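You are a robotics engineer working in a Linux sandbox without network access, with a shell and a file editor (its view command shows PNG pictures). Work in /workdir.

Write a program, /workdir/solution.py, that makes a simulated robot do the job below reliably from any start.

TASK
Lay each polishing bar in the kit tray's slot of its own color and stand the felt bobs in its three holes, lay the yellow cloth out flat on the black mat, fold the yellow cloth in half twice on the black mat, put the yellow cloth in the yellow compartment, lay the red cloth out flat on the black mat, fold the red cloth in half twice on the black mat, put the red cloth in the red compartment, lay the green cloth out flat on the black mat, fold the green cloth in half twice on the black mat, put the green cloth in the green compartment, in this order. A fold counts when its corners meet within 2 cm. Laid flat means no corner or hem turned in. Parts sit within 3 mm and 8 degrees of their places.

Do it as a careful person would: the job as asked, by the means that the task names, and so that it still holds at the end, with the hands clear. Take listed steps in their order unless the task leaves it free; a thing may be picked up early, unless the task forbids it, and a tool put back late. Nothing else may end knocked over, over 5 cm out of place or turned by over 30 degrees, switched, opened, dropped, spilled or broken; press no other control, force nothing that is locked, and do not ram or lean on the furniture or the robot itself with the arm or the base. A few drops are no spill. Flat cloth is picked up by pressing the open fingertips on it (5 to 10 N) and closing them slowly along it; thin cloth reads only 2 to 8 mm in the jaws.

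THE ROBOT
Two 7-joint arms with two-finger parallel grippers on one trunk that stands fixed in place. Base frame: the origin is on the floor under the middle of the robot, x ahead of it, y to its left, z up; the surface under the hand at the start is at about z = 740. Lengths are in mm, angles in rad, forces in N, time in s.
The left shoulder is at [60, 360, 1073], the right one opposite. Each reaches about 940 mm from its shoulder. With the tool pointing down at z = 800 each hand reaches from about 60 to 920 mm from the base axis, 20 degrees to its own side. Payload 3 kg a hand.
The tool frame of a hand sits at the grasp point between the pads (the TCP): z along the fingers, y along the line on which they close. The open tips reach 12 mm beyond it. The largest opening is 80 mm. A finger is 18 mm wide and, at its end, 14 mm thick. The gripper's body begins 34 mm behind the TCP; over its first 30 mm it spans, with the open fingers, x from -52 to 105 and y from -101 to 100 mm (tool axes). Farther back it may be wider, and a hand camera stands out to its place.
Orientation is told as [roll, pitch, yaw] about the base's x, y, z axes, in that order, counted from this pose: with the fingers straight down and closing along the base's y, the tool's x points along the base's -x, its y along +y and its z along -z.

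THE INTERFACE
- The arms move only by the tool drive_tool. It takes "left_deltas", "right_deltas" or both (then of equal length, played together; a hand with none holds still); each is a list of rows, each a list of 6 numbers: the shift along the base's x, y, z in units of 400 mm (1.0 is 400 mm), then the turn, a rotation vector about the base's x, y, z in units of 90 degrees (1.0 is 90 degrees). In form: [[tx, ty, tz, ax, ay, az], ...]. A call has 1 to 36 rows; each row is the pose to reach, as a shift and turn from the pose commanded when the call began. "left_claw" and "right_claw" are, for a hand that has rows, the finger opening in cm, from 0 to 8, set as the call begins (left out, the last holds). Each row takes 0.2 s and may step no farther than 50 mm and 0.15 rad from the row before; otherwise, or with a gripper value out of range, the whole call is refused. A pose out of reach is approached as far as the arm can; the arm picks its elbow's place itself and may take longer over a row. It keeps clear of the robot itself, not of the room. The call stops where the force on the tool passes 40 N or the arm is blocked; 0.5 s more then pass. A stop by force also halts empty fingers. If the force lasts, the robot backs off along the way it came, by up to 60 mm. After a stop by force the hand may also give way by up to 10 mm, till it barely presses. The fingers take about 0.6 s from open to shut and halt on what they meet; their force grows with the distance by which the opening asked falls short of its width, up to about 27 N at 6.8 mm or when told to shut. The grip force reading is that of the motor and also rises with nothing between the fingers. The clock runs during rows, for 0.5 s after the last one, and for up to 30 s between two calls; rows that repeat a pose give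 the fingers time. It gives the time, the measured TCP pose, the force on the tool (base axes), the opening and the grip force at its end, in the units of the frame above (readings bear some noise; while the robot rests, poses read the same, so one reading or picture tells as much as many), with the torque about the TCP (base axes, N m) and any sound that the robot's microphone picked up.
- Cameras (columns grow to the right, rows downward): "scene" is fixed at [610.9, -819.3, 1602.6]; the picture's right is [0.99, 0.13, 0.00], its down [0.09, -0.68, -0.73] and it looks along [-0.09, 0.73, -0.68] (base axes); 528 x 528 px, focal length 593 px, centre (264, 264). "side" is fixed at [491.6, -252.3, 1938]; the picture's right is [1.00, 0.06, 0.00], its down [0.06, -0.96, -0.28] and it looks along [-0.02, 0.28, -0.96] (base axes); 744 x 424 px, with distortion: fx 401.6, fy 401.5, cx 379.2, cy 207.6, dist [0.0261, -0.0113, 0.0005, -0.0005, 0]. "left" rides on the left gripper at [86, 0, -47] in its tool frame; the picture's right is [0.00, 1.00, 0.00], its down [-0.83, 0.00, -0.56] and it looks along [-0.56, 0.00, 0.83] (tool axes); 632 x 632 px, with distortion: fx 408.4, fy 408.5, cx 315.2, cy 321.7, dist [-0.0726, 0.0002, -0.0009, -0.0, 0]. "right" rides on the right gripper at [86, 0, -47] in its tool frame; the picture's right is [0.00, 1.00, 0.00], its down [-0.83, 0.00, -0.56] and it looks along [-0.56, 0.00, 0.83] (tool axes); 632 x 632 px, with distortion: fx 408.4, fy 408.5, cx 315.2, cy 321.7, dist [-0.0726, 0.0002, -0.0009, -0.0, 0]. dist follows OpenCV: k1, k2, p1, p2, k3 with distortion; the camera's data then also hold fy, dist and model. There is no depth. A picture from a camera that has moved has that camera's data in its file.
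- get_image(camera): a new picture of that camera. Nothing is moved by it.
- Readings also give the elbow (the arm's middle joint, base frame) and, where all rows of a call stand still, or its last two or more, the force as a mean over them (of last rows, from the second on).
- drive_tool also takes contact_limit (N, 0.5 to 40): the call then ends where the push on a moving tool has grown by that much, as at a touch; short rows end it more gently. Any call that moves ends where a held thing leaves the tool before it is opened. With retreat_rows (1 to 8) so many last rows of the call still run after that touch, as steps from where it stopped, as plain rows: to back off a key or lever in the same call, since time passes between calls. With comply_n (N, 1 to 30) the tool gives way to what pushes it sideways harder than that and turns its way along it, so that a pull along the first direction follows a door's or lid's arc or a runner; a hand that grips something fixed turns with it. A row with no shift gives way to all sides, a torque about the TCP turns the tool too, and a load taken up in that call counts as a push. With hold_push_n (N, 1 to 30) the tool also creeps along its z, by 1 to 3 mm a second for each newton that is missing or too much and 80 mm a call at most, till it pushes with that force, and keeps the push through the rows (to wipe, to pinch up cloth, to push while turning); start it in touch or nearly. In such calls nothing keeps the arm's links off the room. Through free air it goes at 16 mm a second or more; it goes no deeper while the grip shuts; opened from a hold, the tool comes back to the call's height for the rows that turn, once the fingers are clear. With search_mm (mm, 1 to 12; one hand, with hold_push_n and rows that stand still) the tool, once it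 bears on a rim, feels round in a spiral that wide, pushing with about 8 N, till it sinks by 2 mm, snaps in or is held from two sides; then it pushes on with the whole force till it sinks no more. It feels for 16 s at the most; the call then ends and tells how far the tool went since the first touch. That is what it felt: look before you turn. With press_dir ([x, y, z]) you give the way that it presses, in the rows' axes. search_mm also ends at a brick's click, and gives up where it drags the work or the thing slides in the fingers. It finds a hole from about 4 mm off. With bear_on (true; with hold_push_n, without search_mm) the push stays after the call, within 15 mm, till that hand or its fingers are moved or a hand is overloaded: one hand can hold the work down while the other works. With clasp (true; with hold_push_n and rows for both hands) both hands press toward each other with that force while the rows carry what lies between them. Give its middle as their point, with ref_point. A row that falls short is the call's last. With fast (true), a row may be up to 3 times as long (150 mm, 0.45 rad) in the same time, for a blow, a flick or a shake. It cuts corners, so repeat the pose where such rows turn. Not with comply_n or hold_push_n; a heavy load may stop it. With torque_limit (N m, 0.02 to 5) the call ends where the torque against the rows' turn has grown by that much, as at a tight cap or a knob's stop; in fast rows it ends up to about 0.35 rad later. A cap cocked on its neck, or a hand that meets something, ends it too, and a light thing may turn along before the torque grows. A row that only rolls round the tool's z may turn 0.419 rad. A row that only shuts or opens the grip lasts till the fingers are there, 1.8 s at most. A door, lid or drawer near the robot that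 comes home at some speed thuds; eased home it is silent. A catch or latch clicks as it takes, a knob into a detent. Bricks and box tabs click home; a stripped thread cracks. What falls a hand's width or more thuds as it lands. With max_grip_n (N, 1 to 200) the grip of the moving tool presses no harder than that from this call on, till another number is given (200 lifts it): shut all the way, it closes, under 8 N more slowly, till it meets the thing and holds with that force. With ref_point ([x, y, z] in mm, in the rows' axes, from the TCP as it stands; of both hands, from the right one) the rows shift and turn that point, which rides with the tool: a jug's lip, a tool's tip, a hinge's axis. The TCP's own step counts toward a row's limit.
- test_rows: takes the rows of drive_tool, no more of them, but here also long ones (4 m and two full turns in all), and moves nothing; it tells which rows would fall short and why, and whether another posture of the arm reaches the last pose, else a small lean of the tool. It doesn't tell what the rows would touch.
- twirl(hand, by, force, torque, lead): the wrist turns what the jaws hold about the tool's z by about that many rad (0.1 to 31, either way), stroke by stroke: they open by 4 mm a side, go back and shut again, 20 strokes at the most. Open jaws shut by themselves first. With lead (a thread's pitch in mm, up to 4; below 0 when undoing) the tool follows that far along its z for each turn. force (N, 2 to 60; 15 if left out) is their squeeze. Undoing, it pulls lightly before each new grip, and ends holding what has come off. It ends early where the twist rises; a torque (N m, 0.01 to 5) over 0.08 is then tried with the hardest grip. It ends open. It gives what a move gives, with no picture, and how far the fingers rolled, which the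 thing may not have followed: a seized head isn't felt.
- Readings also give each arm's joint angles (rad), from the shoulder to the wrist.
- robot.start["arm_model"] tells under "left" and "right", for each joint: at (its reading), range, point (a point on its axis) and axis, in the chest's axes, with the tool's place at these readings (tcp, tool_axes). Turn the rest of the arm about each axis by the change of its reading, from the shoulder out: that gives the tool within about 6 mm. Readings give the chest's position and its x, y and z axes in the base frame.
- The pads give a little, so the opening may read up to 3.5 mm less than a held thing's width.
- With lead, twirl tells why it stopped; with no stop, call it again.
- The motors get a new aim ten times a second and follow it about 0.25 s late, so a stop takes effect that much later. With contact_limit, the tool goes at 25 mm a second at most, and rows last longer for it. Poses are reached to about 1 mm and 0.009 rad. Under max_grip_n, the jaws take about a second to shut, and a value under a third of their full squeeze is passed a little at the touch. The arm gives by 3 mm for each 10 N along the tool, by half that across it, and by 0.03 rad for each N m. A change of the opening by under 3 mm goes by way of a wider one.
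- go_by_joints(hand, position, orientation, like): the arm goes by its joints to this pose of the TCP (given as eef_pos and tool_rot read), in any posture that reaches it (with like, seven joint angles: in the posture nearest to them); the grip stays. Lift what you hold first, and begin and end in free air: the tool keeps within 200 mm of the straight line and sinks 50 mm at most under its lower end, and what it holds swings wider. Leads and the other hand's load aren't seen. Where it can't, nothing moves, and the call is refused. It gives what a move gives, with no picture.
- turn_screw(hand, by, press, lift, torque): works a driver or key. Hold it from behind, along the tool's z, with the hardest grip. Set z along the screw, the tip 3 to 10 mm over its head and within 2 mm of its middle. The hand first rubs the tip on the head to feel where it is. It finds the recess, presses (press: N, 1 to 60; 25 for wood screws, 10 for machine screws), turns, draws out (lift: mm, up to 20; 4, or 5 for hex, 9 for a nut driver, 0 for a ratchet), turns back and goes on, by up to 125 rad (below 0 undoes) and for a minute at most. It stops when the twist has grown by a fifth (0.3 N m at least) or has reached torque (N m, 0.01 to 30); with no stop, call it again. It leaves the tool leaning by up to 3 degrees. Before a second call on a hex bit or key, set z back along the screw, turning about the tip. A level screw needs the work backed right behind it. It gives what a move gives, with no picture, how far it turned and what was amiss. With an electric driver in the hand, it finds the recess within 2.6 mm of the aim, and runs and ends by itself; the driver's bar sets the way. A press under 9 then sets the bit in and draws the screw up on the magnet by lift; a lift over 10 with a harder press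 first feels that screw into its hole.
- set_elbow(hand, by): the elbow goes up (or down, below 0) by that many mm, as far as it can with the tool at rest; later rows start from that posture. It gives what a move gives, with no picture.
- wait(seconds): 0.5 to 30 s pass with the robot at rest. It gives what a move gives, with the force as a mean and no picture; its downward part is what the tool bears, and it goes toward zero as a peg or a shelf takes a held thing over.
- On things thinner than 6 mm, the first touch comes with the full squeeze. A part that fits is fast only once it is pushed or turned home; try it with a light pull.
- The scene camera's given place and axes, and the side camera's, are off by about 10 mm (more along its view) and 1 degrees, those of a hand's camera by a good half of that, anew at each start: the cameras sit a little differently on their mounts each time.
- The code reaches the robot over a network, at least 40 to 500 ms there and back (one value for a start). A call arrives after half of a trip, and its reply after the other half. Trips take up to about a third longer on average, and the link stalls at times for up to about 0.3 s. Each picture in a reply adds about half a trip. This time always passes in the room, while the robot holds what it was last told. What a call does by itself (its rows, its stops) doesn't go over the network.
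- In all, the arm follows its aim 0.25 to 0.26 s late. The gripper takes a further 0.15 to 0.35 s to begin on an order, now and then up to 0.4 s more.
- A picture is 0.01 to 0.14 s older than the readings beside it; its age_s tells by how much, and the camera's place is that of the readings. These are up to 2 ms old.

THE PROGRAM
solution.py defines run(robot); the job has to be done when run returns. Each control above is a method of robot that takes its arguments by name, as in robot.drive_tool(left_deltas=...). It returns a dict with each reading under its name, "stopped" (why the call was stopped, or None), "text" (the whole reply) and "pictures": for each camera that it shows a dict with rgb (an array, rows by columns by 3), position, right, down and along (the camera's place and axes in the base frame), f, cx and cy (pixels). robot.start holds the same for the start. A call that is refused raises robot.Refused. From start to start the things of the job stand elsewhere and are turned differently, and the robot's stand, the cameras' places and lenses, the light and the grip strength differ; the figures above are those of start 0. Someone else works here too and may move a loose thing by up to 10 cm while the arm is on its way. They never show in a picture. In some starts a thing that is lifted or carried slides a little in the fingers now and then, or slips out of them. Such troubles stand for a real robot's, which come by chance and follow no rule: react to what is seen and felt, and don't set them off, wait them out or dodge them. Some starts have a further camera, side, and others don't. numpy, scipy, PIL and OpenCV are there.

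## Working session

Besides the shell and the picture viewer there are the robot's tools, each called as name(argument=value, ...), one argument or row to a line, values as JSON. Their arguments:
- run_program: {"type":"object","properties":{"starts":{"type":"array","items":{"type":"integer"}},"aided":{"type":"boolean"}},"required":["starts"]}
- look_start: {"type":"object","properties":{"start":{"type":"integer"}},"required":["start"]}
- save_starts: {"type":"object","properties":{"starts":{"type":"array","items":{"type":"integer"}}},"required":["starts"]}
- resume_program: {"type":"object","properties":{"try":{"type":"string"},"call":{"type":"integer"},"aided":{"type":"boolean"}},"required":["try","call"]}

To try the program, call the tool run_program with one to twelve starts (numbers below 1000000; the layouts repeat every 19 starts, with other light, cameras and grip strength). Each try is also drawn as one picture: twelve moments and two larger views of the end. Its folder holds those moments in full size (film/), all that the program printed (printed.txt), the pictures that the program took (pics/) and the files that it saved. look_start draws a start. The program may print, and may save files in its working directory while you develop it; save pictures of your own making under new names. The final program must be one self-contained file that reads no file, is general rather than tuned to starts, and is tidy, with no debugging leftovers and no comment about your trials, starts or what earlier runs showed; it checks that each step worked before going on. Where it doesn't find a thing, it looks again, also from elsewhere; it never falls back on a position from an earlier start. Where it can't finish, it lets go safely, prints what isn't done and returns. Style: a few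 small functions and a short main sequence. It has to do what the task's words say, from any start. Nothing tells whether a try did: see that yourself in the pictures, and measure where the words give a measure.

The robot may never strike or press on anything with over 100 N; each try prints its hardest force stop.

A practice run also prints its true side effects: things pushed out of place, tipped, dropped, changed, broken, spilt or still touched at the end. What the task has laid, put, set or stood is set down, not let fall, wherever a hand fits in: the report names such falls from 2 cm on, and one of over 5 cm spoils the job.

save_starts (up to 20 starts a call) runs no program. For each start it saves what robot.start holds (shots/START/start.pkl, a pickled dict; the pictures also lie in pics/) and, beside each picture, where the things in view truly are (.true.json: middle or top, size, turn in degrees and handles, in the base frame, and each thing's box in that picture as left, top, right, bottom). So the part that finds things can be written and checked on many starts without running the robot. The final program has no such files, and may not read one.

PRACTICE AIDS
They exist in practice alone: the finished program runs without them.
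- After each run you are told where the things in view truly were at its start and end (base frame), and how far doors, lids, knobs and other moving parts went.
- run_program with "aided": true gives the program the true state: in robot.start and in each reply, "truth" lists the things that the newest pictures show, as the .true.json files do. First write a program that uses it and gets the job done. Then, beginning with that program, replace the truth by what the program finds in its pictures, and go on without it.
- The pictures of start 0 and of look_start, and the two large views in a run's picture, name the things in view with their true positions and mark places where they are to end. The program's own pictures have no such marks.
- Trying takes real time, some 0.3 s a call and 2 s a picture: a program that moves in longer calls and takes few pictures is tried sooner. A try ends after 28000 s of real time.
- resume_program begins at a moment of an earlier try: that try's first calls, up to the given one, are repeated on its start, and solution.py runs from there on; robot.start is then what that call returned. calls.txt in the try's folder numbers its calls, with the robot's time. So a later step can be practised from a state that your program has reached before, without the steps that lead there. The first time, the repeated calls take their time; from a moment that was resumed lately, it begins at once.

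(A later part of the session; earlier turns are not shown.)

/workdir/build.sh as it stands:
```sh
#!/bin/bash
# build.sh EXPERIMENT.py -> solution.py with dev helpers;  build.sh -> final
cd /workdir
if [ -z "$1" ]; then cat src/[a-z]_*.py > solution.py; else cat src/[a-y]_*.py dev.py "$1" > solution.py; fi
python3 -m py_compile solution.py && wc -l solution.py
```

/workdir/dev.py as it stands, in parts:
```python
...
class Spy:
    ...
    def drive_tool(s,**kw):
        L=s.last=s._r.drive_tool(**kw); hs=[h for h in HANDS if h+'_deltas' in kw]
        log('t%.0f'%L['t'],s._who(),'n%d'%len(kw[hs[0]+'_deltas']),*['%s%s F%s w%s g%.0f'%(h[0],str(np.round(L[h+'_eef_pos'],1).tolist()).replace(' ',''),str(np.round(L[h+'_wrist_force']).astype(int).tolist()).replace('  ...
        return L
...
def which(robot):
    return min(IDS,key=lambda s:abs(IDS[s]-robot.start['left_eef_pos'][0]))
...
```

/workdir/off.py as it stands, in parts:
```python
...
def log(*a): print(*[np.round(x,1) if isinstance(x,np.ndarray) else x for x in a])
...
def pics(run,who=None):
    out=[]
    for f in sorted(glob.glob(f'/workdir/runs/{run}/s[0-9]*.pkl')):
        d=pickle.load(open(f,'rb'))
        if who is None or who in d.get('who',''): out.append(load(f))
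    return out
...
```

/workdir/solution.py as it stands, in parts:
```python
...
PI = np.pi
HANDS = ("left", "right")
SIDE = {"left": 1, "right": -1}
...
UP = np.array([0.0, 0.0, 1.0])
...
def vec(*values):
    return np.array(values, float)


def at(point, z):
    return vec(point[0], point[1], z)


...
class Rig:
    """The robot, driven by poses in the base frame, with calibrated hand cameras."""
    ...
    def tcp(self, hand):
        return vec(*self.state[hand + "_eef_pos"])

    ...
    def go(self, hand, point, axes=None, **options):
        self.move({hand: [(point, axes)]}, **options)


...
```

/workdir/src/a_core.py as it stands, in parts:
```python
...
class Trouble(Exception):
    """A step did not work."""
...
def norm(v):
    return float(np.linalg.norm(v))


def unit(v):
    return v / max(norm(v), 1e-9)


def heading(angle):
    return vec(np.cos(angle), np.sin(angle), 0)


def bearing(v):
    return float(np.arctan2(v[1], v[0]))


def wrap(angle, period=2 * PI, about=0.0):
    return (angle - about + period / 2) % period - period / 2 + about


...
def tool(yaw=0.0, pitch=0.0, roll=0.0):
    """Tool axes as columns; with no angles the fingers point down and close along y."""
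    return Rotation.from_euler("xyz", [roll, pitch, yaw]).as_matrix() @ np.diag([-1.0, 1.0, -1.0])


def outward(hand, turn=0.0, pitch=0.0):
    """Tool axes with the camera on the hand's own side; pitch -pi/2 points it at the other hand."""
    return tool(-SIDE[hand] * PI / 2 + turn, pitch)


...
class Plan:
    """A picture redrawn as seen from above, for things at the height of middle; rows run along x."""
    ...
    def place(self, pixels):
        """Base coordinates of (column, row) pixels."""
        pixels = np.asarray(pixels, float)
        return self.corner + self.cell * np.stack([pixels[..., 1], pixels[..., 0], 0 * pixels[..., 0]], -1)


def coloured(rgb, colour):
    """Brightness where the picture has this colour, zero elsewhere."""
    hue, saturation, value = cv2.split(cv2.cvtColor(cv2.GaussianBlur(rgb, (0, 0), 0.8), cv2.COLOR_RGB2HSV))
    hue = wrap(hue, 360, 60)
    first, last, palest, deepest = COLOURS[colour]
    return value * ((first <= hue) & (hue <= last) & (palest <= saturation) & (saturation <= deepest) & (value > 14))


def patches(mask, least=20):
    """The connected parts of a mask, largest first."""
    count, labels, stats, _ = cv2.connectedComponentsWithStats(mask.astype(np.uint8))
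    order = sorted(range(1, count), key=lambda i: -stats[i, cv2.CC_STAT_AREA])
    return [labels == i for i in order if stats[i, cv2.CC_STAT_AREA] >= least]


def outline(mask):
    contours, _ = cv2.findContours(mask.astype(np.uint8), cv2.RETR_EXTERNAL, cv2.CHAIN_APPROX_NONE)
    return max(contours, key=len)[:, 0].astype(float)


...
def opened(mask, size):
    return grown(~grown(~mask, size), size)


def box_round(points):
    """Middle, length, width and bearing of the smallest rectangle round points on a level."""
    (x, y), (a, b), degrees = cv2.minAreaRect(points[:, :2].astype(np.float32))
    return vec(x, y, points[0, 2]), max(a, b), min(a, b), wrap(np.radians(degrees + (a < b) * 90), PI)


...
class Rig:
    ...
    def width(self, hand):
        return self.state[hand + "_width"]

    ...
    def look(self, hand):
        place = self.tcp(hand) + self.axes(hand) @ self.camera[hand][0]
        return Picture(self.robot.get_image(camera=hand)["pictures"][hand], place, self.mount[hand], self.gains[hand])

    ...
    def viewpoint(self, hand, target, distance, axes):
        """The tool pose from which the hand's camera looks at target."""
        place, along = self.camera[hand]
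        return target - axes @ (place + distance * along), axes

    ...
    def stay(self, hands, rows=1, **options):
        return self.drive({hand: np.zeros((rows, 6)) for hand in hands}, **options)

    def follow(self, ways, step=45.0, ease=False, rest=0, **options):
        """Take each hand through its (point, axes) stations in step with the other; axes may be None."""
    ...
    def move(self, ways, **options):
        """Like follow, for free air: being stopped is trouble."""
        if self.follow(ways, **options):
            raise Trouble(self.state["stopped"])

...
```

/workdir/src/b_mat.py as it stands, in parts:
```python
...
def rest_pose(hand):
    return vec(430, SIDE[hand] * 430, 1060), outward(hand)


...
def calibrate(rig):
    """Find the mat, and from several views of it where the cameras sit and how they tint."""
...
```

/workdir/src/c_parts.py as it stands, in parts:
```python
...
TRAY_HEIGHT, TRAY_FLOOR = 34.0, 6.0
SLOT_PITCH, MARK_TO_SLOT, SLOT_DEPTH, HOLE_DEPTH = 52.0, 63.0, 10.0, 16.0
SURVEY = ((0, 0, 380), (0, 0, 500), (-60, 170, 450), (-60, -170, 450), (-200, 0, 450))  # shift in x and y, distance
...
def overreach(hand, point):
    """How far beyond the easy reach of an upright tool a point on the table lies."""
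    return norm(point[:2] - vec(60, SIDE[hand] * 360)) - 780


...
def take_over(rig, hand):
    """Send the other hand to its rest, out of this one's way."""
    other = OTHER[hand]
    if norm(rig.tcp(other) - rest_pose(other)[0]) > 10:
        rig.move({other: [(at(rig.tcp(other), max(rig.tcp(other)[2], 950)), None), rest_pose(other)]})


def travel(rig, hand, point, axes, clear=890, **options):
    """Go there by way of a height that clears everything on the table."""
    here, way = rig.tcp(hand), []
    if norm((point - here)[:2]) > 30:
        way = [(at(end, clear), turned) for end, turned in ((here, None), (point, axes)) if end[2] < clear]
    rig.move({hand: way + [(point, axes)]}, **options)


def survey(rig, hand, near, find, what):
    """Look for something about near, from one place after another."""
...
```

View /workdir/tmp/m.png

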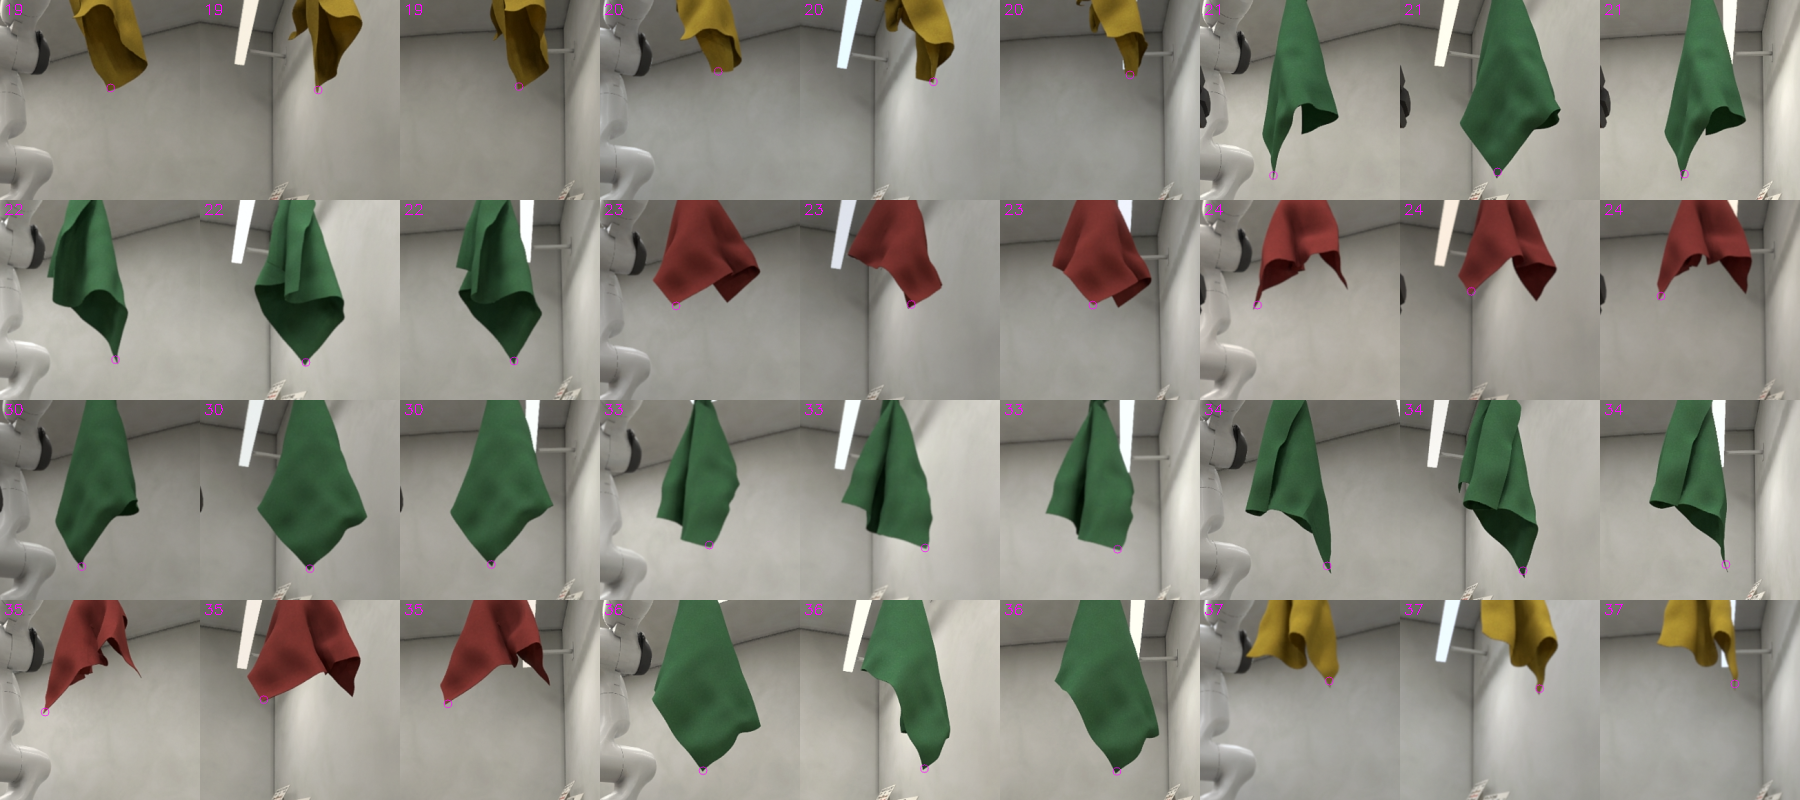

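```bash
cd /workdir; mkdir -p old; mv src/d_hang.py old/; cat > src/d_spread.py <<'E'


# ---------------------------------------------------------------- spreading a cloth

CLOTH = 250.0
PINCH = 40.0  # the jaws' opening before a pinch
INSET_ACROSS, INSET_ALONG = 28.0, 13.0  # a corner is pinched this far from its hem, and from the side hem


class Cloth:
    """A cloth's outline as seen from above."""

    def __init__(self, plan, mask):
        self.plan, self.mask = plan, mask
        self.area = mask.sum() * plan.cell ** 2
        edge = gaussian_filter1d(plan.place(outline(mask)), 1.5, axis=0, mode="wrap")
        arc = np.r_[0, np.cumsum(np.linalg.norm(np.diff(edge, axis=0), axis=1))]
        self.edge = np.column_stack([np.interp(np.arange(0, arc[-1]), arc, column) for column in edge.T])
        self.middle = plan.place(np.argwhere(mask).mean(axis=0)[::-1])

    def foothold(self, hand, yaws, merit):
        """The place of highest merit where both open fingers stand on the cloth, and the tool's yaw."""
        depth = cv2.distanceTransform(self.mask.astype(np.uint8), cv2.DIST_L2, 5)
        cells = np.argwhere(self.mask)[::5]
        points, options = self.plan.place(cells[:, ::-1]), []
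        worth = merit(points) - 3 * np.maximum(overreach(hand, points) + 30, 0)
        for yaw in yaws:
            reach = heading(yaw + PI / 2)[:2] * (PINCH / 2 + 7)
            footing = np.min([map_coordinates(depth, (cells + k * reach).T, order=0) for k in (-1, 0, 1)], axis=0)
            score = worth + 10 * np.minimum(footing - 8, 0)
            options.append((score.max(), points[score.argmax()], yaw))
        return max(options, key=lambda option: option[0])[1:]

    def corners(self):
        """Index along the outline and angle turned, for each place where it turns sharply outward."""
        before, after = self.edge - np.roll(self.edge, 30, axis=0), np.roll(self.edge, -30, axis=0) - self.edge
        turn = np.arctan2(np.cross(before, after)[:, 2], np.sum(before * after, axis=1))
        turn *= np.sign(turn.sum())
        peaks = find_peaks(np.tile(turn, 3), height=0.75, distance=40)[0] - len(turn)
        return [(i, turn[i]) for i in peaks if 0 <= i < len(turn)]

    def hems(self):
        """Flaw and ends of each stretch of the outline that runs like a whole hem from corner to corner."""
        found, corners = [], self.corners()
        for (i, first), (j, second) in zip(corners, corners[1:] + corners[:1]):
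            stretch = np.roll(self.edge, -i, axis=0)[:(j - i) % len(self.edge) + 1]
            chord = stretch[-1] - stretch[0]
            bulge = np.abs(np.cross(stretch - stretch[0], unit(chord))[:, 2]).max()
            flaw = abs(norm(chord) - CLOTH + 4) + bulge + 30 * (abs(first - PI / 2) + abs(second - PI / 2))
            found.append((flaw, stretch[0], stretch[-1]))
        return sorted(found, key=lambda hem: hem[0])


def find_cloth(picture, colour, near, reach=300):
    """The largest piece of this colour round near that is no mere mark, or None."""
    plan = Plan(picture, near, reach)
    mask = ~opened(~(coloured(plan.rgb, colour) > 0), 7)
    parts = patches(opened(mask, 3), 5000)
    return Cloth(plan, parts[0]) if parts else None


def pinch(rig, holds, surface, opening=PINCH):
    """Press each hand's open fingers on the cloth at its (point, yaw), close them along it and lift a little."""
    rig.move({hand: [(at(rig.tcp(hand), max(rig.tcp(hand)[2], 880)), None), (at(point, 880), tool(yaw))]
              for hand, (point, yaw) in holds.items()}, jaws=opening)
    rig.follow({hand: [(at(point, surface + 18), tool(yaw))] for hand, (point, yaw) in holds.items()}, ease=True)
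    rig.stay(holds, 4, hold_push_n=6)
    for hand in holds: rig.look(hand)
    rig.stay(holds, jaws=0, hold_push_n=6)
    rig.follow({hand: [(rig.tcp(hand) + 30 * UP, None)] for hand in holds}, step=15)
    for hand in holds: rig.look(hand)
    return all(rig.width(hand) > 1.0 for hand in holds)


def let_go(rig, hands):
    rig.stay(hands, jaws=PINCH)
    rig.move({hand: [(rig.tcp(hand) + 15 * UP, None), (at(rig.tcp(hand), 900), None)] for hand in hands}, step=30)


def corner_holds(cloth, ends, across=INSET_ACROSS, along=INSET_ALONG):
    """Where the hands pinch the two ends of a hem."""
    right, left = sorted(ends, key=lambda end: end[1])
    hem = unit(left - right)
    inward = np.cross(UP, hem) * np.sign(np.cross(UP, hem) @ (cloth.middle - left))
    return {"left": (left + across * inward - along * hem, bearing(hem) - PI),
            "right": (right + across * inward + along * hem, bearing(hem))}


def trail(rig, mat):
    """Let the cloth hang from the left hand, then draw it out along the mat."""
    here, start, end = rig.tcp("left"), mat + vec(70, -95, 345), mat + vec(-85, 195, 50)
    rig.move({"left": [(at(here, start[2]), None), (start, outward("left", 0.5))]}, ease=True)
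    rig.move({"left": [(at(start + 0.85 * (end - start), end[2] + 20), None), (end, None)]}, step=25, ease=True)


def lay(rig, mat, span):
    """Let the cloth hang between both hands, then lay it down from the near side of the mat to the far one."""
    stations = lambda *places: {hand: [(mat + vec(x, SIDE[hand] * span / 2, z), outward(hand)) for x, z in places]
                                for hand in HANDS}
    raised = {hand: [(rig.tcp(hand) + 150 * UP, None)] + way for hand, way in stations((-145, 290)).items()}
    rig.move(raised, step=35, ease=True)
    for hand in HANDS: rig.look(hand)
    rig.move(stations((-130, 205), (55, 45), (84, 18)), step=20, ease=True)
    for hand in HANDS: rig.look(hand)
E
python3 - <<'E'
s=open('/workdir/src/c_parts.py').read()
s=s.replace("return norm(point[:2] - vec(60, SIDE[hand] * 360)) - 780","return np.linalg.norm(point[..., :2] - vec(60, SIDE[hand] * 360), axis=-1) - 780")
s=s.replace("52.0, 63.0, 10.0, 16.0","52.0, 63.0, 11.0, 20.0")
open('/workdir/src/c_parts.py','w').write(s)
E
cat > exp/e3.py <<'E'
def top_view(rig,mat,colour,hand='right'):
    take_over(rig,hand)
    travel(rig,hand,*rig.viewpoint(hand,mat,400,tool(0,.45)),jaws=80,rest=1)
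    c=find_cloth(rig.look(hand),colour,mat+2*UP)
    if c: log('CLOTH area %.2f'%(c.area/CLOTH**2),box_round(c.edge),[(round(f),a[:2].round().tolist(),b[:2].round().tolist()) for f,a,b in c.hems()])
    return c
def open_up(rig,mat,colour,cloth):
    mid=cloth.middle
    hold=cloth.foothold('left',np.linspace(-1.9,0.8,8),lambda p:np.linalg.norm(p-mid,axis=1))
    for k in range(4):
        log('hold',*hold)
        take_over(rig,'left')
        if not pinch(rig,{'left':hold},mat[2]): let_go(rig,['left']); return False
        trail(rig,mat)
        travel(rig,'right',*rig.viewpoint('right',mat,400,outward('right',-.5,.3)),jaws=80,rest=1)
        cloth=find_cloth(rig.look('right'),colour,mat+5*UP); held=at(rig.tcp('left'),cloth.middle[2])
        tip=max(cloth.edge,key=lambda p:norm(p-held)); log('TRAIL',norm(tip-held),'area %.2f'%(cloth.area/CLOTH**2))
        if norm(tip-held)>270 or k==3: break
        rig.go('left',at(rig.tcp('left'),mat[2]+30)); let_go(rig,['left'])
        hold=cloth.foothold('left',np.linspace(-2.4,0.4,8),lambda p:np.linalg.norm(p-held,axis=1))
    axis=unit(tip-held)
    def merit(p):
        d=np.linalg.norm(p-held,axis=1); return np.abs(np.cross(p-held,axis)[:,2])-2*np.maximum(190-d,0)
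    p,_=cloth.foothold('right',[bearing(-axis)],merit)
    p,yaw=cloth.foothold('right',[bearing(held-p)],lambda q:merit(q)-.2*np.linalg.norm(q-p,axis=1))
    log('side',p,yaw,norm(p-held))
    if not pinch(rig,{'right':(p,yaw)},mat[2]): let_go(rig,HANDS); return False
    lay(rig,mat,max(norm(rig.tcp('left')-rig.tcp('right'))+5,190)); let_go(rig,HANDS); return True
def is_flat(c):
    h=c.hems(); return len(h)==4 and h[-1][0]<22 and c.area>.94*CLOTH**2
def spread(rig,mat,colour,w):
    near=at(mat+vec(90,200,0),mat[2]+10)
    cloth=survey(rig,'left',near,lambda p:find_cloth(p,colour,near),'cloth')
    for k in range(5):
        hems=[h for h in cloth.hems() if h[0]<55 and abs(unit(h[1]-h[2])[1])>.6]
        if hems and k:
            holds=corner_holds(cloth,hems[0][1:])
            if pinch(rig,holds,mat[2]):
                lay(rig,mat,CLOTH-2*INSET_ALONG)
                if w%2: rig.move({h:[(rig.tcp(h)+vec(25,0,0),None)] for h in HANDS},jaws=PINCH,step=6)
            let_go(rig,HANDS)
        else: open_up(rig,mat,colour,cloth)
        cloth=top_view(rig,mat,colour)
        if is_flat(cloth): log('FLAT',k); return cloth
    raise Trouble('not flat')
def fold1(rig,mat,colour,cloth,w):
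    across=(28,20,12,5)[w//3%4]; log('across',across)
    hems=sorted(cloth.hems(),key=lambda h:h[1][0]+h[2][0])
    holds=corner_holds(cloth,hems[0][1:],across)
    far=(hems[-1][1]+hems[-1][2])/2; nearm=(hems[0][1]+hems[0][2])/2; u=unit(far-nearm); L=norm(far-nearm)
    if not pinch(rig,holds,mat[2]): log('MISSED'); let_go(rig,HANDS); return False
    D=L-2*across-20
    rig.move({h:[(at(p+u*D*a,mat[2]+z),None) for a,z in((.25,75),(.55,95),(.85,55),(1,24))] for h,(p,_) in holds.items()},step=15,ease=True)
    for h in HANDS: rig.look(h)
    rig.stay(HANDS,jaws=PINCH)
    for h in HANDS: rig.look(h)
    if w%2: rig.move({h:[(rig.tcp(h)+40*u+10*UP,None)] for h in HANDS},step=12)
    let_go(rig,HANDS); return True
def fold2(rig,mat,colour,cloth,w):
    mid,L,W,yaw=box_round(cloth.edge); u=-heading(wrap(yaw,PI,PI/2))
    p=mid-u*(L/2-28)
    take_over(rig,'left')
    if not pinch(rig,{'left':(p,bearing(u)+PI/2)},mat[2]): log('MISSED2'); let_go(rig,['left']); return
    D=L-76
    rig.move({'left':[(at(p+u*D*a,mat[2]+z),None) for a,z in((.25,75),(.55,100),(.85,60),(1,30))]},step=15,ease=True)
    rig.look('left'); rig.stay(['left'],jaws=PINCH); rig.look('left')
    if w%2: rig.move({'left':[(rig.tcp('left')+40*u+10*UP,None)]},step=12)
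    let_go(rig,['left'])
def stow(rig,mat,colour,cloth):
    mid,L,W,yaw=box_round(cloth.edge)
    p,yaw=cloth.foothold('right',[0.0],lambda q:q[:,0]-q[:,1])
    if not pinch(rig,{'right':(p,yaw)},mat[2]): log('MISSED3')
    rig.move({'right':[(at(p,960),None)],'left':[(vec(p[0],p[1]+330,880),outward('left',0,.6-PI/2))]},step=25,ease=True); rig.look('left')
    rig.move({'left':[rest_pose('left')]})
    rig.move({'right':[(mat+vec(-60,60,170),None),(mat+vec(20,-20,50),None),(mat+vec(40,-40,22),None)]},step=20,ease=True); let_go(rig,['right'])
def accuracy(rig):
    cmd=None
    for hand in HANDS:
        base=rig.tcp(hand); cmd=np.zeros(3); out=[]
        for d in [(0,0,0),(2,0,0),(0,0,0),(0,2,0),(-2,0,0),(0,0,-20),(0,0,0),(0,-2,0),(60,0,0),(0,0,0),(0,0,-60),(0,0,0),(1,0,0),(1,0,0),(-62,0,80),(0,0,0)]:
            n=int(norm(vec(*d))//40)+1
            rig.state=rig.robot._r.drive_tool(**{hand+'_deltas':[[*(vec(*d)*(i+1)/n/400),0,0,0] for i in range(n)]}); cmd+=d
            out.append((d,(rig.tcp(hand)-base-cmd).round(1).tolist()))
        log('ACC',hand,out)
def run(robot):
    robot=Spy(robot); rig=Rig(robot); w=which(robot); log('layout',w)
    colour=('yellow','red','green')[w%3]
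    try:
        mat,yaw=calibrate(rig); log('mat',mat,np.degrees(yaw)); mat[2]+=.8
        if w<3: accuracy(rig)
        cloth=spread(rig,mat,colour,w)
        if fold1(rig,mat,colour,cloth,w):
            cloth=top_view(rig,mat,colour)
            fold2(rig,mat,colour,cloth,w)
            cloth=top_view(rig,mat,colour)
            stow(rig,mat,colour,cloth)
        top_view(rig,mat,colour)
    except Exception: log(traceback.format_exc())
E
./build.sh exp/e3.py; cat > tmp/v18.py <<'E'
from off import *
for s in (19,21,23):
    p=[p for p in pics('010_start%d'%s) if p.d['who'].startswith('hang/survey')][0]
    for col in ('yellow','red','green'):
        c=find_cloth(p,col,vec(570,330,753))
        mid=c.middle
        print(col,c.area,c.foothold('left',np.linspace(-1.9,0.8,8),lambda p:np.linalg.norm(p-mid,axis=1)),[round(h[0]) for h in c.hems()])
E
./py tmp/v18.py
```

```text
736 solution.py
yellow 13346.0 (array([409., 320., 753.]), np.float64(-1.1285714285714286)) [133, 185, 189, 209, 250]
red 15561.0 (array([547., 396., 753.]), np.float64(-0.357142857142857)) [138, 152, 156, 215, 231]
green 14463.0 (array([780., 249., 753.]), np.float64(-0.7428571428571427)) [177, 198, 199, 209, 209, 224, 224]
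yellow 13270.0 (array([409., 318., 753.]), np.float64(-1.1285714285714286)) [133, 188, 188, 209, 251]
red 15555.0 (array([547., 392., 753.]), np.float64(-0.357142857142857)) [138, 153, 156, 215, 233]
green 14430.0 (array([781., 246., 753.]), np.float64(-0.7428571428571427)) [174, 198, 200, 204, 208, 223, 223]
yellow 13286.0 (array([408., 320., 753.]), np.float64(-1.1285714285714286)) [134, 156, 185, 189]
red 15510.0 (array([546., 393., 753.]), np.float64(-0.357142857142857)) [139, 151, 157, 215, 232]
green 14368.0 (array([781., 247., 753.]), np.float64(-0.7428571428571427)) [174, 197, 201, 202, 206, 219, 225]
```

run_program(
  starts=[0,1,2,3,4,5,6,7,8,9,10,11],
  aided=true,
)

```text
start 0: the program ran to its end; ended at 334 s after 199 calls; force stops 3, the hardest at 52 N; side effects: none; picture: runs/011_start0/film.png
truly, at the start (base frame, mm): felt bob middle [728.0, -94.0, 772.0], turned -62.0 degrees; felt bob middle [747.0, -129.0, 772.0], turned -62.0 degrees; felt bob middle [766.0, -165.0, 772.0], turned -62.0 degrees; white polishing bar middle [732.0, 62.0, 752.0], turned -96.0 degrees; brown polishing bar middle [690.0, 1.0, 752.0], turned -97.0 degrees; blue polishing bar middle [714.0, 140.0, 752.0], turned -94.0 degrees; yellow cloth middle [430.0, 384.0, 755.0]; black mat top [480.0, 130.0, 743.0], turned -90.0 degrees; yellow compartment top [427.0, -122.0, 746.0], turned -90.0 degrees; red cloth middle [602.0, 380.0, 753.0]; red compartment top [427.0, -288.0, 746.0], turned -90.0 degrees; green cloth middle [716.0, 236.0, 755.0]; green compartment top [593.0, -288.0, 746.0], turned -90.0 degrees; cream impeller middle [385.0, -550.0, 746.0], turned -76.0 degrees; hose tail middle [560.0, -545.0, 776.0], turned -90.0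 degrees; cream impeller middle [467.0, -550.0, 746.0], turned -68.0 degrees
truly, at the end (base frame, mm): felt bob middle [730.0, -94.0, 772.0], turned -63.0 degrees; felt bob middle [748.0, -129.0, 772.0], turned -63.0 degrees; felt bob middle [767.0, -165.0, 772.0], turned -63.0 degrees; white polishing bar middle [732.0, 62.0, 752.0], turned -96.0 degrees; brown polishing bar middle [690.0, 1.0, 752.0], turned -97.0 degrees; blue polishing bar middle [714.0, 140.0, 752.0], turned -94.0 degrees; yellow cloth middle [522.0, 121.0, 748.0]; black mat top [480.0, 130.0, 743.0], turned -90.0 degrees; yellow compartment top [453.0, -108.0, 746.0], turned -90.0 degrees; red cloth middle [602.0, 380.0, 753.0]; red compartment top [454.0, -274.0, 746.0], turned -90.0 degrees; green cloth middle [716.0, 236.0, 755.0]; green compartment top [620.0, -273.0, 746.0], turned -90.0 degrees; polishing kit tray middle [537.0, -190.0, 757.0], turned -90.0 degrees

start 1: the program ran to its end; ended at 559 s after 280 calls; force stops 0; side effects: none; picture: runs/011_start1/film.png
truly, at the start (base frame, mm): felt bob middle [761.0, -102.0, 772.0], turned -120.0 degrees; felt bob middle [741.0, -137.0, 772.0], turned -120.0 degrees; felt bob middle [721.0, -172.0, 772.0], turned -120.0 degrees; white polishing bar middle [714.0, 56.0, 752.0], turned -87.0 degrees; brown polishing bar middle [690.0, -2.0, 752.0], turned -92.0 degrees; blue polishing bar middle [722.0, 137.0, 752.0], turned -81.0 degrees; yellow cloth middle [430.0, 384.0, 755.0]; black mat top [480.0, 130.0, 743.0], turned -90.0 degrees; yellow compartment top [427.0, -122.0, 746.0], turned -90.0 degrees; red cloth middle [602.0, 380.0, 753.0]; red compartment top [427.0, -288.0, 746.0],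 turned -90.0 degrees; green cloth middle [716.0, 236.0, 755.0]; green compartment top [593.0, -288.0, 746.0], turned -90.0 degrees; narrow drilled block middle [741.0, -137.0, 751.0], turned -120.0 degrees; polishing kit tray middle [510.0, -205.0, 757.0], turned -90.0 degrees; red poppet middle [560.0, -489.0, 765.0], turned -90.0 degrees
truly, at the end (base frame, mm): felt bob middle [761.0, -102.0, 772.0], turned -120.0 degrees; felt bob middle [741.0, -137.0, 772.0], turned -120.0 degrees; felt bob middle [721.0, -172.0, 772.0], turned -120.0 degrees; white polishing bar middle [714.0, 56.0, 752.0], turned -87.0 degrees; brown polishing bar middle [690.0, -2.0, 752.0], turned -92.0 degrees; blue polishing bar middle [722.0, 137.0, 752.0], turned -81.0 degrees; yellow cloth middle [381.0, 316.0, 754.0]; black mat top [480.0, 130.0, 743.0], turned -90.0 degrees; yellow compartment top [427.0, -122.0, 746.0], turned -90.0 degrees; red cloth middle [457.0, 224.0, 756.0]; red compartment top [427.0, -288.0, 746.0], turned -90.0 degrees; green cloth middle [716.0, 236.0, 755.0]; green compartment top [593.0, -288.0, 746.0], turned -90.0 degrees; polishing kit tray middle [510.0, -205.0, 757.0], turned -90.0 degrees

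start 2: the program ran to its end; ended at 241 s after 160 calls; force stops 1, the hardest at 40 N; side effects: none; picture: runs/011_start2/film.png
truly, at the start (base frame, mm): felt bob middle [797.0, 0.0, 772.0], turned -66.0 degrees; felt bob middle [813.0, -37.0, 772.0], turned -66.0 degrees; felt bob middle [830.0, -73.0, 772.0], turned -66.0 degrees; white polishing bar middle [690.0, 58.0, 752.0], turned -87.0 degrees; brown polishing bar middle [701.0, 0.0, 752.0], turned -83.0 degrees; blue polishing bar middle [736.0, 131.0, 752.0], turned -77.0 degrees; yellow cloth middle [430.0, 384.0, 755.0]; black mat top [480.0, 130.0, 743.0], turned -90.0 degrees; yellow compartment top [427.0, -122.0, 746.0], turned -90.0 degrees; red cloth middle [602.0, 380.0, 753.0]; red compartment top [427.0, -288.0, 746.0], turned -90.0 degrees; green cloth middle [716.0, 236.0, 755.0]; green compartment top [593.0, -288.0, 746.0], turned -90.0 degrees; cream impeller middle [385.0, -550.0, 746.0], turned -76.0 degrees; hose tail middle [560.0, -545.0, 776.0], turned -90.0 degrees; cream impeller middle [467.0, -550.0, 746.0], turned -68.0 degrees
truly, at the end (base frame, mm): felt bob middle [797.0, 0.0, 772.0], turned -66.0 degrees; felt bob middle [813.0, -37.0, 772.0], turned -66.0 degrees; felt bob middle [830.0, -73.0, 772.0], turned -66.0 degrees; white polishing bar middle [690.0, 58.0, 752.0], turned -87.0 degrees; brown polishing bar middle [701.0, 0.0, 752.0], turned -83.0 degrees; blue polishing bar middle [736.0, 131.0, 752.0], turned -77.0 degrees; yellow cloth middle [524.0, 273.0, 755.0]; black mat top [480.0, 130.0, 743.0], turned -90.0 degrees; yellow compartment top [427.0, -122.0, 746.0], turned -90.0 degrees; red cloth middle [602.0, 380.0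, 753.0]; red compartment top [427.0, -288.0, 746.0], turned -90.0 degrees; green cloth middle [512.0, 137.0, 749.0]; green compartment top [593.0, -288.0, 746.0], turned -90.0 degrees; polishing kit tray middle [510.0, -205.0, 757.0], turned -90.0 degrees

start 3: the program ran to its end; ended at 386 s after 195 calls; force stops 1, the hardest at 40 N; side effects: none; picture: runs/011_start3/film.png
truly, at the start (base frame, mm): felt bob middle [727.0, -130.0, 772.0], turned -59.0 degrees; felt bob middle [748.0, -164.0, 772.0], turned -59.0 degrees; felt bob middle [768.0, -198.0, 772.0], turned -59.0 degrees; white polishing bar middle [680.0, 59.0, 752.0], turned -82.0 degrees; brown polishing bar middle [712.0, 5.0, 752.0], turned -87.0 degrees; blue polishing bar middle [692.0, 132.0, 752.0], turned -108.0 degrees; yellow cloth middle [430.0, 384.0, 755.0]; black mat top [480.0, 130.0, 743.0], turned -90.0 degrees; yellow compartment top [427.0, -122.0, 746.0], turned -90.0 degrees; red cloth middle [602.0, 380.0, 753.0]; red compartment top [427.0, -288.0, 746.0], turned -90.0 degrees; green cloth middle [716.0, 236.0, 755.0]; green compartment top [593.0, -288.0, 746.0], turned -90.0 degrees; polishing kit tray middle [510.0, -205.0, 757.0], turned -90.0 degrees; narrow drilled block middle [748.0, -164.0, 751.0], turned -59.0 degrees; red poppet middle [560.0, -489.0, 765.0], turned -90.0 degrees
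truly, at the end (base frame, mm): felt bob middle [727.0, -130.0, 772.0], turned -59.0 degrees; felt bob middle [748.0, -164.0, 772.0], turned -59.0 degrees; felt bob middle [768.0, -198.0, 772.0], turned -59.0 degrees; white polishing bar middle [680.0, 59.0, 752.0], turned -82.0 degrees; brown polishing bar middle [712.0, 5.0, 752.0], turned -87.0 degrees; blue polishing bar middle [692.0, 132.0, 752.0], turned -108.0 degrees; yellow cloth middle [445.0, 34.0, 758.0]; black mat top [480.0, 130.0, 743.0], turned -90.0 degrees; yellow compartment top [427.0, -122.0, 746.0], turned -90.0 degrees; red cloth middle [602.0, 380.0, 753.0]; red compartment top [427.0, -288.0, 746.0], turned -90.0 degrees; green cloth middle [716.0, 236.0, 755.0]; green compartment top [593.0, -288.0, 746.0], turned -90.0 degrees; polishing kit tray middle [510.0, -205.0, 757.0], turned -90.0 degrees

start 4: the program ran to its end; ended at 431 s after 228 calls; force stops 1, the hardest at 40 N; side effects: none; picture: runs/011_start4/film.png
truly, at the start (base frame, mm): felt bob middle [762.0, -127.0, 772.0], turned -100.0 degrees; felt bob middle [755.0, -167.0, 772.0], turned -100.0 degrees; felt bob middle [748.0, -206.0, 772.0], turned -100.0 degrees; white polishing bar middle [693.0, 59.0, 752.0], turned -78.0 degrees; brown polishing bar middle [731.0, -1.0, 752.0], turned -95.0 degrees; blue polishing bar middle [741.0, 123.0, 752.0], turned -82.0 degrees; yellow cloth middle [430.0, 384.0, 755.0]; black mat top [480.0, 130.0, 743.0], turned -90.0 degrees; yellow compartment top [427.0, -122.0, 746.0], turned -90.0 degrees; red cloth middle [602.0, 380.0, 753.0]; red compartment top [427.0, -288.0, 746.0], turned -90.0 degrees; green cloth middle [716.0, 236.0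, 755.0]; green compartment top [593.0, -288.0, 746.0], turned -90.0 degrees; polishing kit tray middle [510.0, -205.0, 757.0], turned -90.0 degrees; narrow drilled block middle [755.0, -167.0, 751.0], turned -100.0 degrees
truly, at the end (base frame, mm): felt bob middle [762.0, -127.0, 772.0], turned -100.0 degrees; felt bob middle [755.0, -167.0, 772.0], turned -100.0 degrees; felt bob middle [748.0, -206.0, 772.0], turned -100.0 degrees; white polishing bar middle [693.0, 59.0, 752.0], turned -78.0 degrees; brown polishing bar middle [731.0, -1.0, 752.0], turned -95.0 degrees; blue polishing bar middle [741.0, 123.0, 752.0], turned -82.0 degrees; yellow cloth middle [432.0, 389.0, 752.0]; black mat top [480.0, 130.0, 743.0], turned -90.0 degrees; yellow compartment top [427.0, -122.0, 746.0], turned -90.0 degrees; red cloth middle [510.0, 131.0, 747.0]; red compartment top [427.0, -288.0, 746.0], turned -90.0 degrees; green cloth middle [715.0, 236.0, 755.0]; green compartment top [593.0, -288.0, 746.0], turned -90.0 degrees; polishing kit tray middle [510.0, -205.0, 757.0], turned -90.0 degrees

start 5: the program ran to its end; ended at 324 s after 183 calls; force stops 0; side effects: none; picture: runs/011_start5/film.png
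truly, at the start (base frame, mm): felt bob middle [762.0, -82.0, 772.0], turned -62.0 degrees; felt bob middle [781.0, -117.0, 772.0], turned -62.0 degrees; felt bob middle [800.0, -152.0, 772.0], turned -62.0 degrees; white polishing bar middle [717.0, 60.0, 752.0], turned -82.0 degrees; brown polishing bar middle [701.0, 3.0, 752.0], turned -83.0 degrees; blue polishing bar middle [699.0, 124.0, 752.0], turned -73.0 degrees; yellow cloth middle [429.0, 384.0, 755.0]; black mat top [480.0, 130.0, 743.0], turned -90.0 degrees; yellow compartment top [427.0, -122.0, 746.0], turned -90.0 degrees; red cloth middle [602.0, 380.0, 753.0]; red compartment top [427.0, -288.0, 746.0], turned -90.0 degrees; green cloth middle [716.0, 237.0, 755.0]; green compartment top [593.0, -288.0, 746.0], turned -90.0 degrees; polishing kit tray middle [510.0, -205.0, 757.0], turned -90.0 degrees; narrow drilled block middle [781.0, -117.0, 751.0], turned -62.0 degrees; brass taper plug middle [416.0, 784.0, 769.0], turned -56.0 degrees
truly, at the end (base frame, mm): felt bob middle [762.0, -82.0, 772.0], turned -62.0 degrees; felt bob middle [781.0, -117.0, 772.0], turned -62.0 degrees; felt bob middle [800.0, -152.0, 772.0], turned -62.0 degrees; white polishing bar middle [717.0, 60.0, 752.0], turned -82.0 degrees; brown polishing bar middle [701.0, 3.0, 752.0], turned -83.0 degrees; blue polishing bar middle [699.0, 124.0, 752.0], turned -73.0 degrees; yellow cloth middle [428.0, 394.0, 753.0]; black mat top [480.0, 130.0, 743.0], turned -90.0 degrees; yellow compartment top [427.0, -122.0, 746.0], turned -90.0 degrees; red cloth middle [602.0, 380.0, 753.0]; red compartment top [427.0, -288.0, 746.0], turned -90.0 degrees; green cloth middle [543.0, 146.0, 751.0]; polishing kit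 tray middle [510.0, -205.0, 757.0], turned -90.0 degrees

start 6: the program ran to its end; ended at 572 s after 270 calls; force stops 0; side effects: none; picture: runs/011_start6/film.png
truly, at the start (base frame, mm): felt bob middle [798.0, -35.0, 772.0], turned -102.0 degrees; felt bob middle [790.0, -74.0, 772.0], turned -102.0 degrees; felt bob middle [782.0, -113.0, 772.0], turned -102.0 degrees; white polishing bar middle [684.0, 70.0, 752.0], turned -95.0 degrees; brown polishing bar middle [678.0, 6.0, 752.0], turned -93.0 degrees; blue polishing bar middle [697.0, 130.0, 752.0], turned -88.0 degrees; yellow cloth middle [429.0, 384.0, 755.0]; black mat top [480.0, 130.0, 743.0], turned -90.0 degrees; yellow compartment top [427.0, -122.0, 746.0], turned -90.0 degrees; red cloth middle [602.0, 380.0, 753.0]; red compartment top [427.0, -288.0, 746.0], turned -90.0 degrees; green cloth middle [716.0, 237.0, 755.0]; green compartment top [593.0, -288.0, 746.0], turned -90.0 degrees; polishing kit tray middle [510.0, -205.0, 757.0], turned -90.0 degrees; narrow drilled block middle [790.0, -74.0, 751.0], turned -102.0 degrees
truly, at the end (base frame, mm): felt bob middle [798.0, -35.0, 772.0], turned -102.0 degrees; felt bob middle [790.0, -74.0, 772.0], turned -102.0 degrees; felt bob middle [782.0, -113.0, 772.0], turned -102.0 degrees; white polishing bar middle [684.0, 70.0, 752.0], turned -95.0 degrees; brown polishing bar middle [678.0, 6.0, 752.0], turned -93.0 degrees; blue polishing bar middle [697.0, 130.0, 752.0], turned -88.0 degrees; yellow cloth middle [416.0, 245.0, 751.0]; black mat top [480.0, 130.0, 743.0], turned -90.0 degrees; yellow compartment top [427.0, -122.0, 746.0], turned -90.0 degrees; red cloth middle [602.0, 380.0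, 753.0]; red compartment top [427.0, -288.0, 746.0], turned -90.0 degrees; green cloth middle [716.0, 237.0, 755.0]; green compartment top [593.0, -288.0, 746.0], turned -90.0 degrees; polishing kit tray middle [510.0, -205.0, 757.0], turned -90.0 degrees

start 7: the program ran to its end; ended at 408 s after 196 calls; force stops 0; side effects: none; picture: runs/011_start7/film.png
truly, at the start (base frame, mm): felt bob middle [746.0, -133.0, 772.0], turned -85.0 degrees; felt bob middle [749.0, -173.0, 772.0], turned -85.0 degrees; felt bob middle [753.0, -212.0, 772.0], turned -85.0 degrees; white polishing bar middle [707.0, 57.0, 752.0], turned -77.0 degrees; brown polishing bar middle [690.0, -2.0, 752.0], turned -92.0 degrees; blue polishing bar middle [738.0, 131.0, 752.0], turned -76.0 degrees; yellow cloth middle [430.0, 384.0, 755.0]; black mat top [480.0, 130.0, 743.0], turned -90.0 degrees; yellow compartment top [427.0, -122.0, 746.0], turned -90.0 degrees; red cloth middle [602.0, 380.0, 753.0]; red compartment top [427.0, -288.0, 746.0], turned -90.0 degrees; green cloth middle [716.0, 236.0, 755.0]; green compartment top [593.0, -288.0, 746.0], turned -90.0 degrees; narrow drilled block middle [749.0, -173.0, 751.0], turned -85.0 degrees; polishing kit tray middle [510.0, -205.0, 757.0], turned -90.0 degrees
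truly, at the end (base frame, mm): felt bob middle [746.0, -133.0, 772.0], turned -85.0 degrees; felt bob middle [749.0, -173.0, 772.0], turned -85.0 degrees; felt bob middle [753.0, -212.0, 772.0], turned -85.0 degrees; white polishing bar middle [707.0, 57.0, 752.0], turned -77.0 degrees; brown polishing bar middle [690.0, -2.0, 752.0], turned -92.0 degrees; blue polishing bar middle [738.0, 131.0, 752.0], turned -76.0 degrees; yellow cloth middle [430.0, 208.0, 747.0]; black mat top [480.0, 130.0, 743.0], turned -90.0 degrees; yellow compartment top [427.0, -122.0, 746.0], turned -90.0 degrees; red cloth middle [473.0, 120.0, 750.0]; red compartment top [427.0, -288.0, 746.0], turned -90.0 degrees; green cloth middle [716.0, 236.0, 755.0]; green compartment top [593.0, -288.0, 746.0], turned -90.0 degrees; polishing kit tray middle [510.0, -205.0, 757.0], turned -90.0 degrees

start 8: the program ran to its end; ended at 402 s after 191 calls; force stops 1, the hardest at 40 N; side effects: none; picture: runs/011_start8/film.png
truly, at the start (base frame, mm): felt bob middle [761.0, -61.0, 772.0], turned -96.0 degrees; felt bob middle [757.0, -101.0, 772.0], turned -96.0 degrees; felt bob middle [753.0, -141.0, 772.0], turned -96.0 degrees; white polishing bar middle [721.0, 51.0, 752.0], turned -81.0 degrees; brown polishing bar middle [690.0, -2.0, 752.0], turned -92.0 degrees; blue polishing bar middle [709.0, 144.0, 752.0], turned -91.0 degrees; yellow cloth middle [430.0, 384.0, 755.0]; black mat top [480.0, 130.0, 743.0], turned -90.0 degrees; yellow compartment top [427.0, -122.0, 746.0], turned -90.0 degrees; red cloth middle [602.0, 380.0, 753.0]; red compartment top [427.0, -288.0, 746.0], turned -90.0 degrees; green cloth middle [716.0, 236.0, 755.0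]; green compartment top [593.0, -288.0, 746.0], turned -90.0 degrees; polishing kit tray middle [510.0, -205.0, 757.0], turned -90.0 degrees; narrow drilled block middle [757.0, -101.0, 751.0], turned -96.0 degrees
truly, at the end (base frame, mm): felt bob middle [761.0, -61.0, 772.0], turned -96.0 degrees; felt bob middle [757.0, -101.0, 772.0], turned -96.0 degrees; felt bob middle [753.0, -141.0, 772.0], turned -96.0 degrees; white polishing bar middle [721.0, 51.0, 752.0], turned -81.0 degrees; brown polishing bar middle [690.0, -2.0, 752.0], turned -92.0 degrees; blue polishing bar middle [709.0, 144.0, 752.0], turned -91.0 degrees; yellow cloth middle [461.0, 216.0, 752.0]; black mat top [480.0, 130.0, 743.0], turned -90.0 degrees; yellow compartment top [427.0, -122.0, 746.0], turned -90.0 degrees; red cloth middle [602.0, 380.0, 753.0]; red compartment top [427.0, -288.0, 746.0], turned -90.0 degrees; green cloth middle [518.0, 131.0, 752.0]; green compartment top [593.0, -288.0, 746.0], turned -90.0 degrees; polishing kit tray middle [510.0, -205.0, 757.0], turned -90.0 degrees

start 9: the program ran to its end; ended at 394 s after 187 calls; force stops 1, the hardest at 40 N; side effects: pk yellow is still touched; picture: runs/011_start9/film.png
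truly, at the start (base frame, mm): felt bob middle [776.0, -63.0, 772.0], turned -120.0 degrees; felt bob middle [756.0, -98.0, 772.0], turned -120.0 degrees; felt bob middle [736.0, -133.0, 772.0], turned -120.0 degrees; white polishing bar middle [691.0, 50.0, 752.0], turned -83.0 degrees; brown polishing bar middle [690.0, -2.0, 752.0], turned -92.0 degrees; blue polishing bar middle [738.0, 111.0, 752.0], turned -79.0 degrees; yellow cloth middle [430.0, 384.0, 755.0]; black mat top [480.0, 130.0, 743.0], turned -90.0 degrees; yellow compartment top [427.0, -122.0, 746.0], turned -90.0 degrees; red cloth middle [602.0, 380.0, 753.0]; red compartment top [427.0, -288.0, 746.0], turned -90.0 degrees; green cloth middle [716.0, 236.0, 755.0]; green compartment top [593.0, -288.0, 746.0], turned -90.0 degrees; polishing kit tray middle [510.0, -205.0, 757.0], turned -90.0 degrees; narrow drilled block middle [756.0, -98.0, 751.0], turned -120.0 degrees
truly, at the end (base frame, mm): felt bob middle [776.0, -63.0, 772.0], turned -120.0 degrees; felt bob middle [756.0, -98.0, 772.0], turned -120.0 degrees; felt bob middle [736.0, -133.0, 772.0], turned -120.0 degrees; white polishing bar middle [691.0, 50.0, 752.0], turned -83.0 degrees; brown polishing bar middle [690.0, -2.0, 752.0], turned -92.0 degrees; blue polishing bar middle [738.0, 111.0, 752.0], turned -79.0 degrees; yellow cloth middle [346.0, 197.0, 870.0]; black mat top [480.0, 130.0, 743.0], turned -90.0 degrees; yellow compartment top [427.0, -122.0, 746.0], turned -90.0 degrees; red cloth middle [602.0, 380.0, 753.0]; red compartment top [427.0, -288.0, 746.0], turned -90.0 degrees; green cloth middle [716.0, 236.0, 755.0]; green compartment top [593.0, -288.0, 746.0], turned -90.0 degrees; polishing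 kit tray middle [510.0, -205.0, 757.0], turned -90.0 degrees

start 10: the program ran to its end; ended at 349 s after 179 calls; force stops 0; side effects: none; picture: runs/011_start10/film.png
truly, at the start (base frame, mm): felt bob middle [737.0, -75.0, 772.0], turned -103.0 degrees; felt bob middle [729.0, -114.0, 772.0], turned -103.0 degrees; felt bob middle [720.0, -153.0, 772.0], turned -103.0 degrees; white polishing bar middle [720.0, 54.0, 752.0], turned -89.0 degrees; brown polishing bar middle [700.0, 5.0, 752.0], turned -93.0 degrees; blue polishing bar middle [698.0, 123.0, 752.0], turned -72.0 degrees; yellow cloth middle [429.0, 384.0, 755.0]; black mat top [480.0, 130.0, 743.0], turned -90.0 degrees; yellow compartment top [427.0, -122.0, 746.0], turned -90.0 degrees; red cloth middle [602.0, 380.0, 753.0]; red compartment top [427.0, -288.0, 746.0], turned -90.0 degrees; green cloth middle [716.0, 237.0, 755.0]; green compartment top [593.0, -288.0, 746.0], turned -90.0 degrees; polishing kit tray middle [510.0, -205.0, 757.0], turned -90.0 degrees; narrow drilled block middle [729.0, -114.0, 751.0], turned -103.0 degrees
truly, at the end (base frame, mm): felt bob middle [737.0, -75.0, 772.0], turned -103.0 degrees; felt bob middle [729.0, -114.0, 772.0], turned -103.0 degrees; felt bob middle [720.0, -153.0, 772.0], turned -103.0 degrees; white polishing bar middle [720.0, 54.0, 752.0], turned -89.0 degrees; brown polishing bar middle [700.0, 5.0, 752.0], turned -93.0 degrees; blue polishing bar middle [698.0, 123.0, 752.0], turned -72.0 degrees; yellow cloth middle [409.0, 253.0, 753.0]; black mat top [480.0, 130.0, 743.0], turned -90.0 degrees; yellow compartment top [427.0, -122.0, 746.0], turned -90.0 degrees; red cloth middle [532.0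, 113.0, 750.0]; red compartment top [427.0, -288.0, 746.0], turned -90.0 degrees; green cloth middle [716.0, 237.0, 755.0]; green compartment top [593.0, -288.0, 746.0], turned -90.0 degrees; polishing kit tray middle [510.0, -205.0, 757.0], turned -90.0 degrees

start 11: the program ran to its end; ended at 320 s after 174 calls; force stops 1, the hardest at 40 N; side effects: none; picture: runs/011_start11/film.png
truly, at the start (base frame, mm): felt bob middle [727.0, -145.0, 772.0], turned -94.0 degrees; felt bob middle [724.0, -184.0, 772.0], turned -94.0 degrees; felt bob middle [721.0, -224.0, 772.0], turned -94.0 degrees; white polishing bar middle [723.0, 64.0, 752.0], turned -84.0 degrees; brown polishing bar middle [712.0, 13.0, 752.0], turned -88.0 degrees; blue polishing bar middle [713.0, 138.0, 752.0], turned -93.0 degrees; yellow cloth middle [429.0, 384.0, 755.0]; black mat top [480.0, 130.0, 743.0], turned -90.0 degrees; yellow compartment top [427.0, -122.0, 746.0], turned -90.0 degrees; red cloth middle [602.0, 380.0, 753.0]; red compartment top [427.0, -288.0, 746.0], turned -90.0 degrees; green cloth middle [716.0, 237.0, 755.0]; green compartment top [593.0, -288.0, 746.0], turned -90.0 degrees; polishing kit tray middle [510.0, -205.0, 757.0], turned -90.0 degrees; narrow drilled block middle [724.0, -184.0, 751.0], turned -94.0 degrees
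truly, at the end (base frame, mm): felt bob middle [727.0, -145.0, 772.0], turned -94.0 degrees; felt bob middle [724.0, -184.0, 772.0], turned -94.0 degrees; felt bob middle [721.0, -224.0, 772.0], turned -94.0 degrees; white polishing bar middle [723.0, 64.0, 752.0], turned -84.0 degrees; brown polishing bar middle [712.0, 13.0, 752.0], turned -88.0 degrees; blue polishing bar middle [713.0, 138.0, 752.0], turned -93.0 degrees; yellow cloth middle [430.0, 391.0, 753.0]; black mat top [480.0, 130.0, 743.0], turned -90.0 degrees; yellow compartment top [427.0, -122.0, 746.0], turned -90.0 degrees; red cloth middle [602.0, 380.0, 753.0]; red compartment top [427.0, -288.0, 746.0], turned -90.0 degrees; green cloth middle [503.0, 126.0, 746.0]; green compartment top [593.0, -288.0, 746.0], turned -90.0 degrees; polishing kit tray middle [510.0, -205.0, 757.0], turned -90.0 degrees
```

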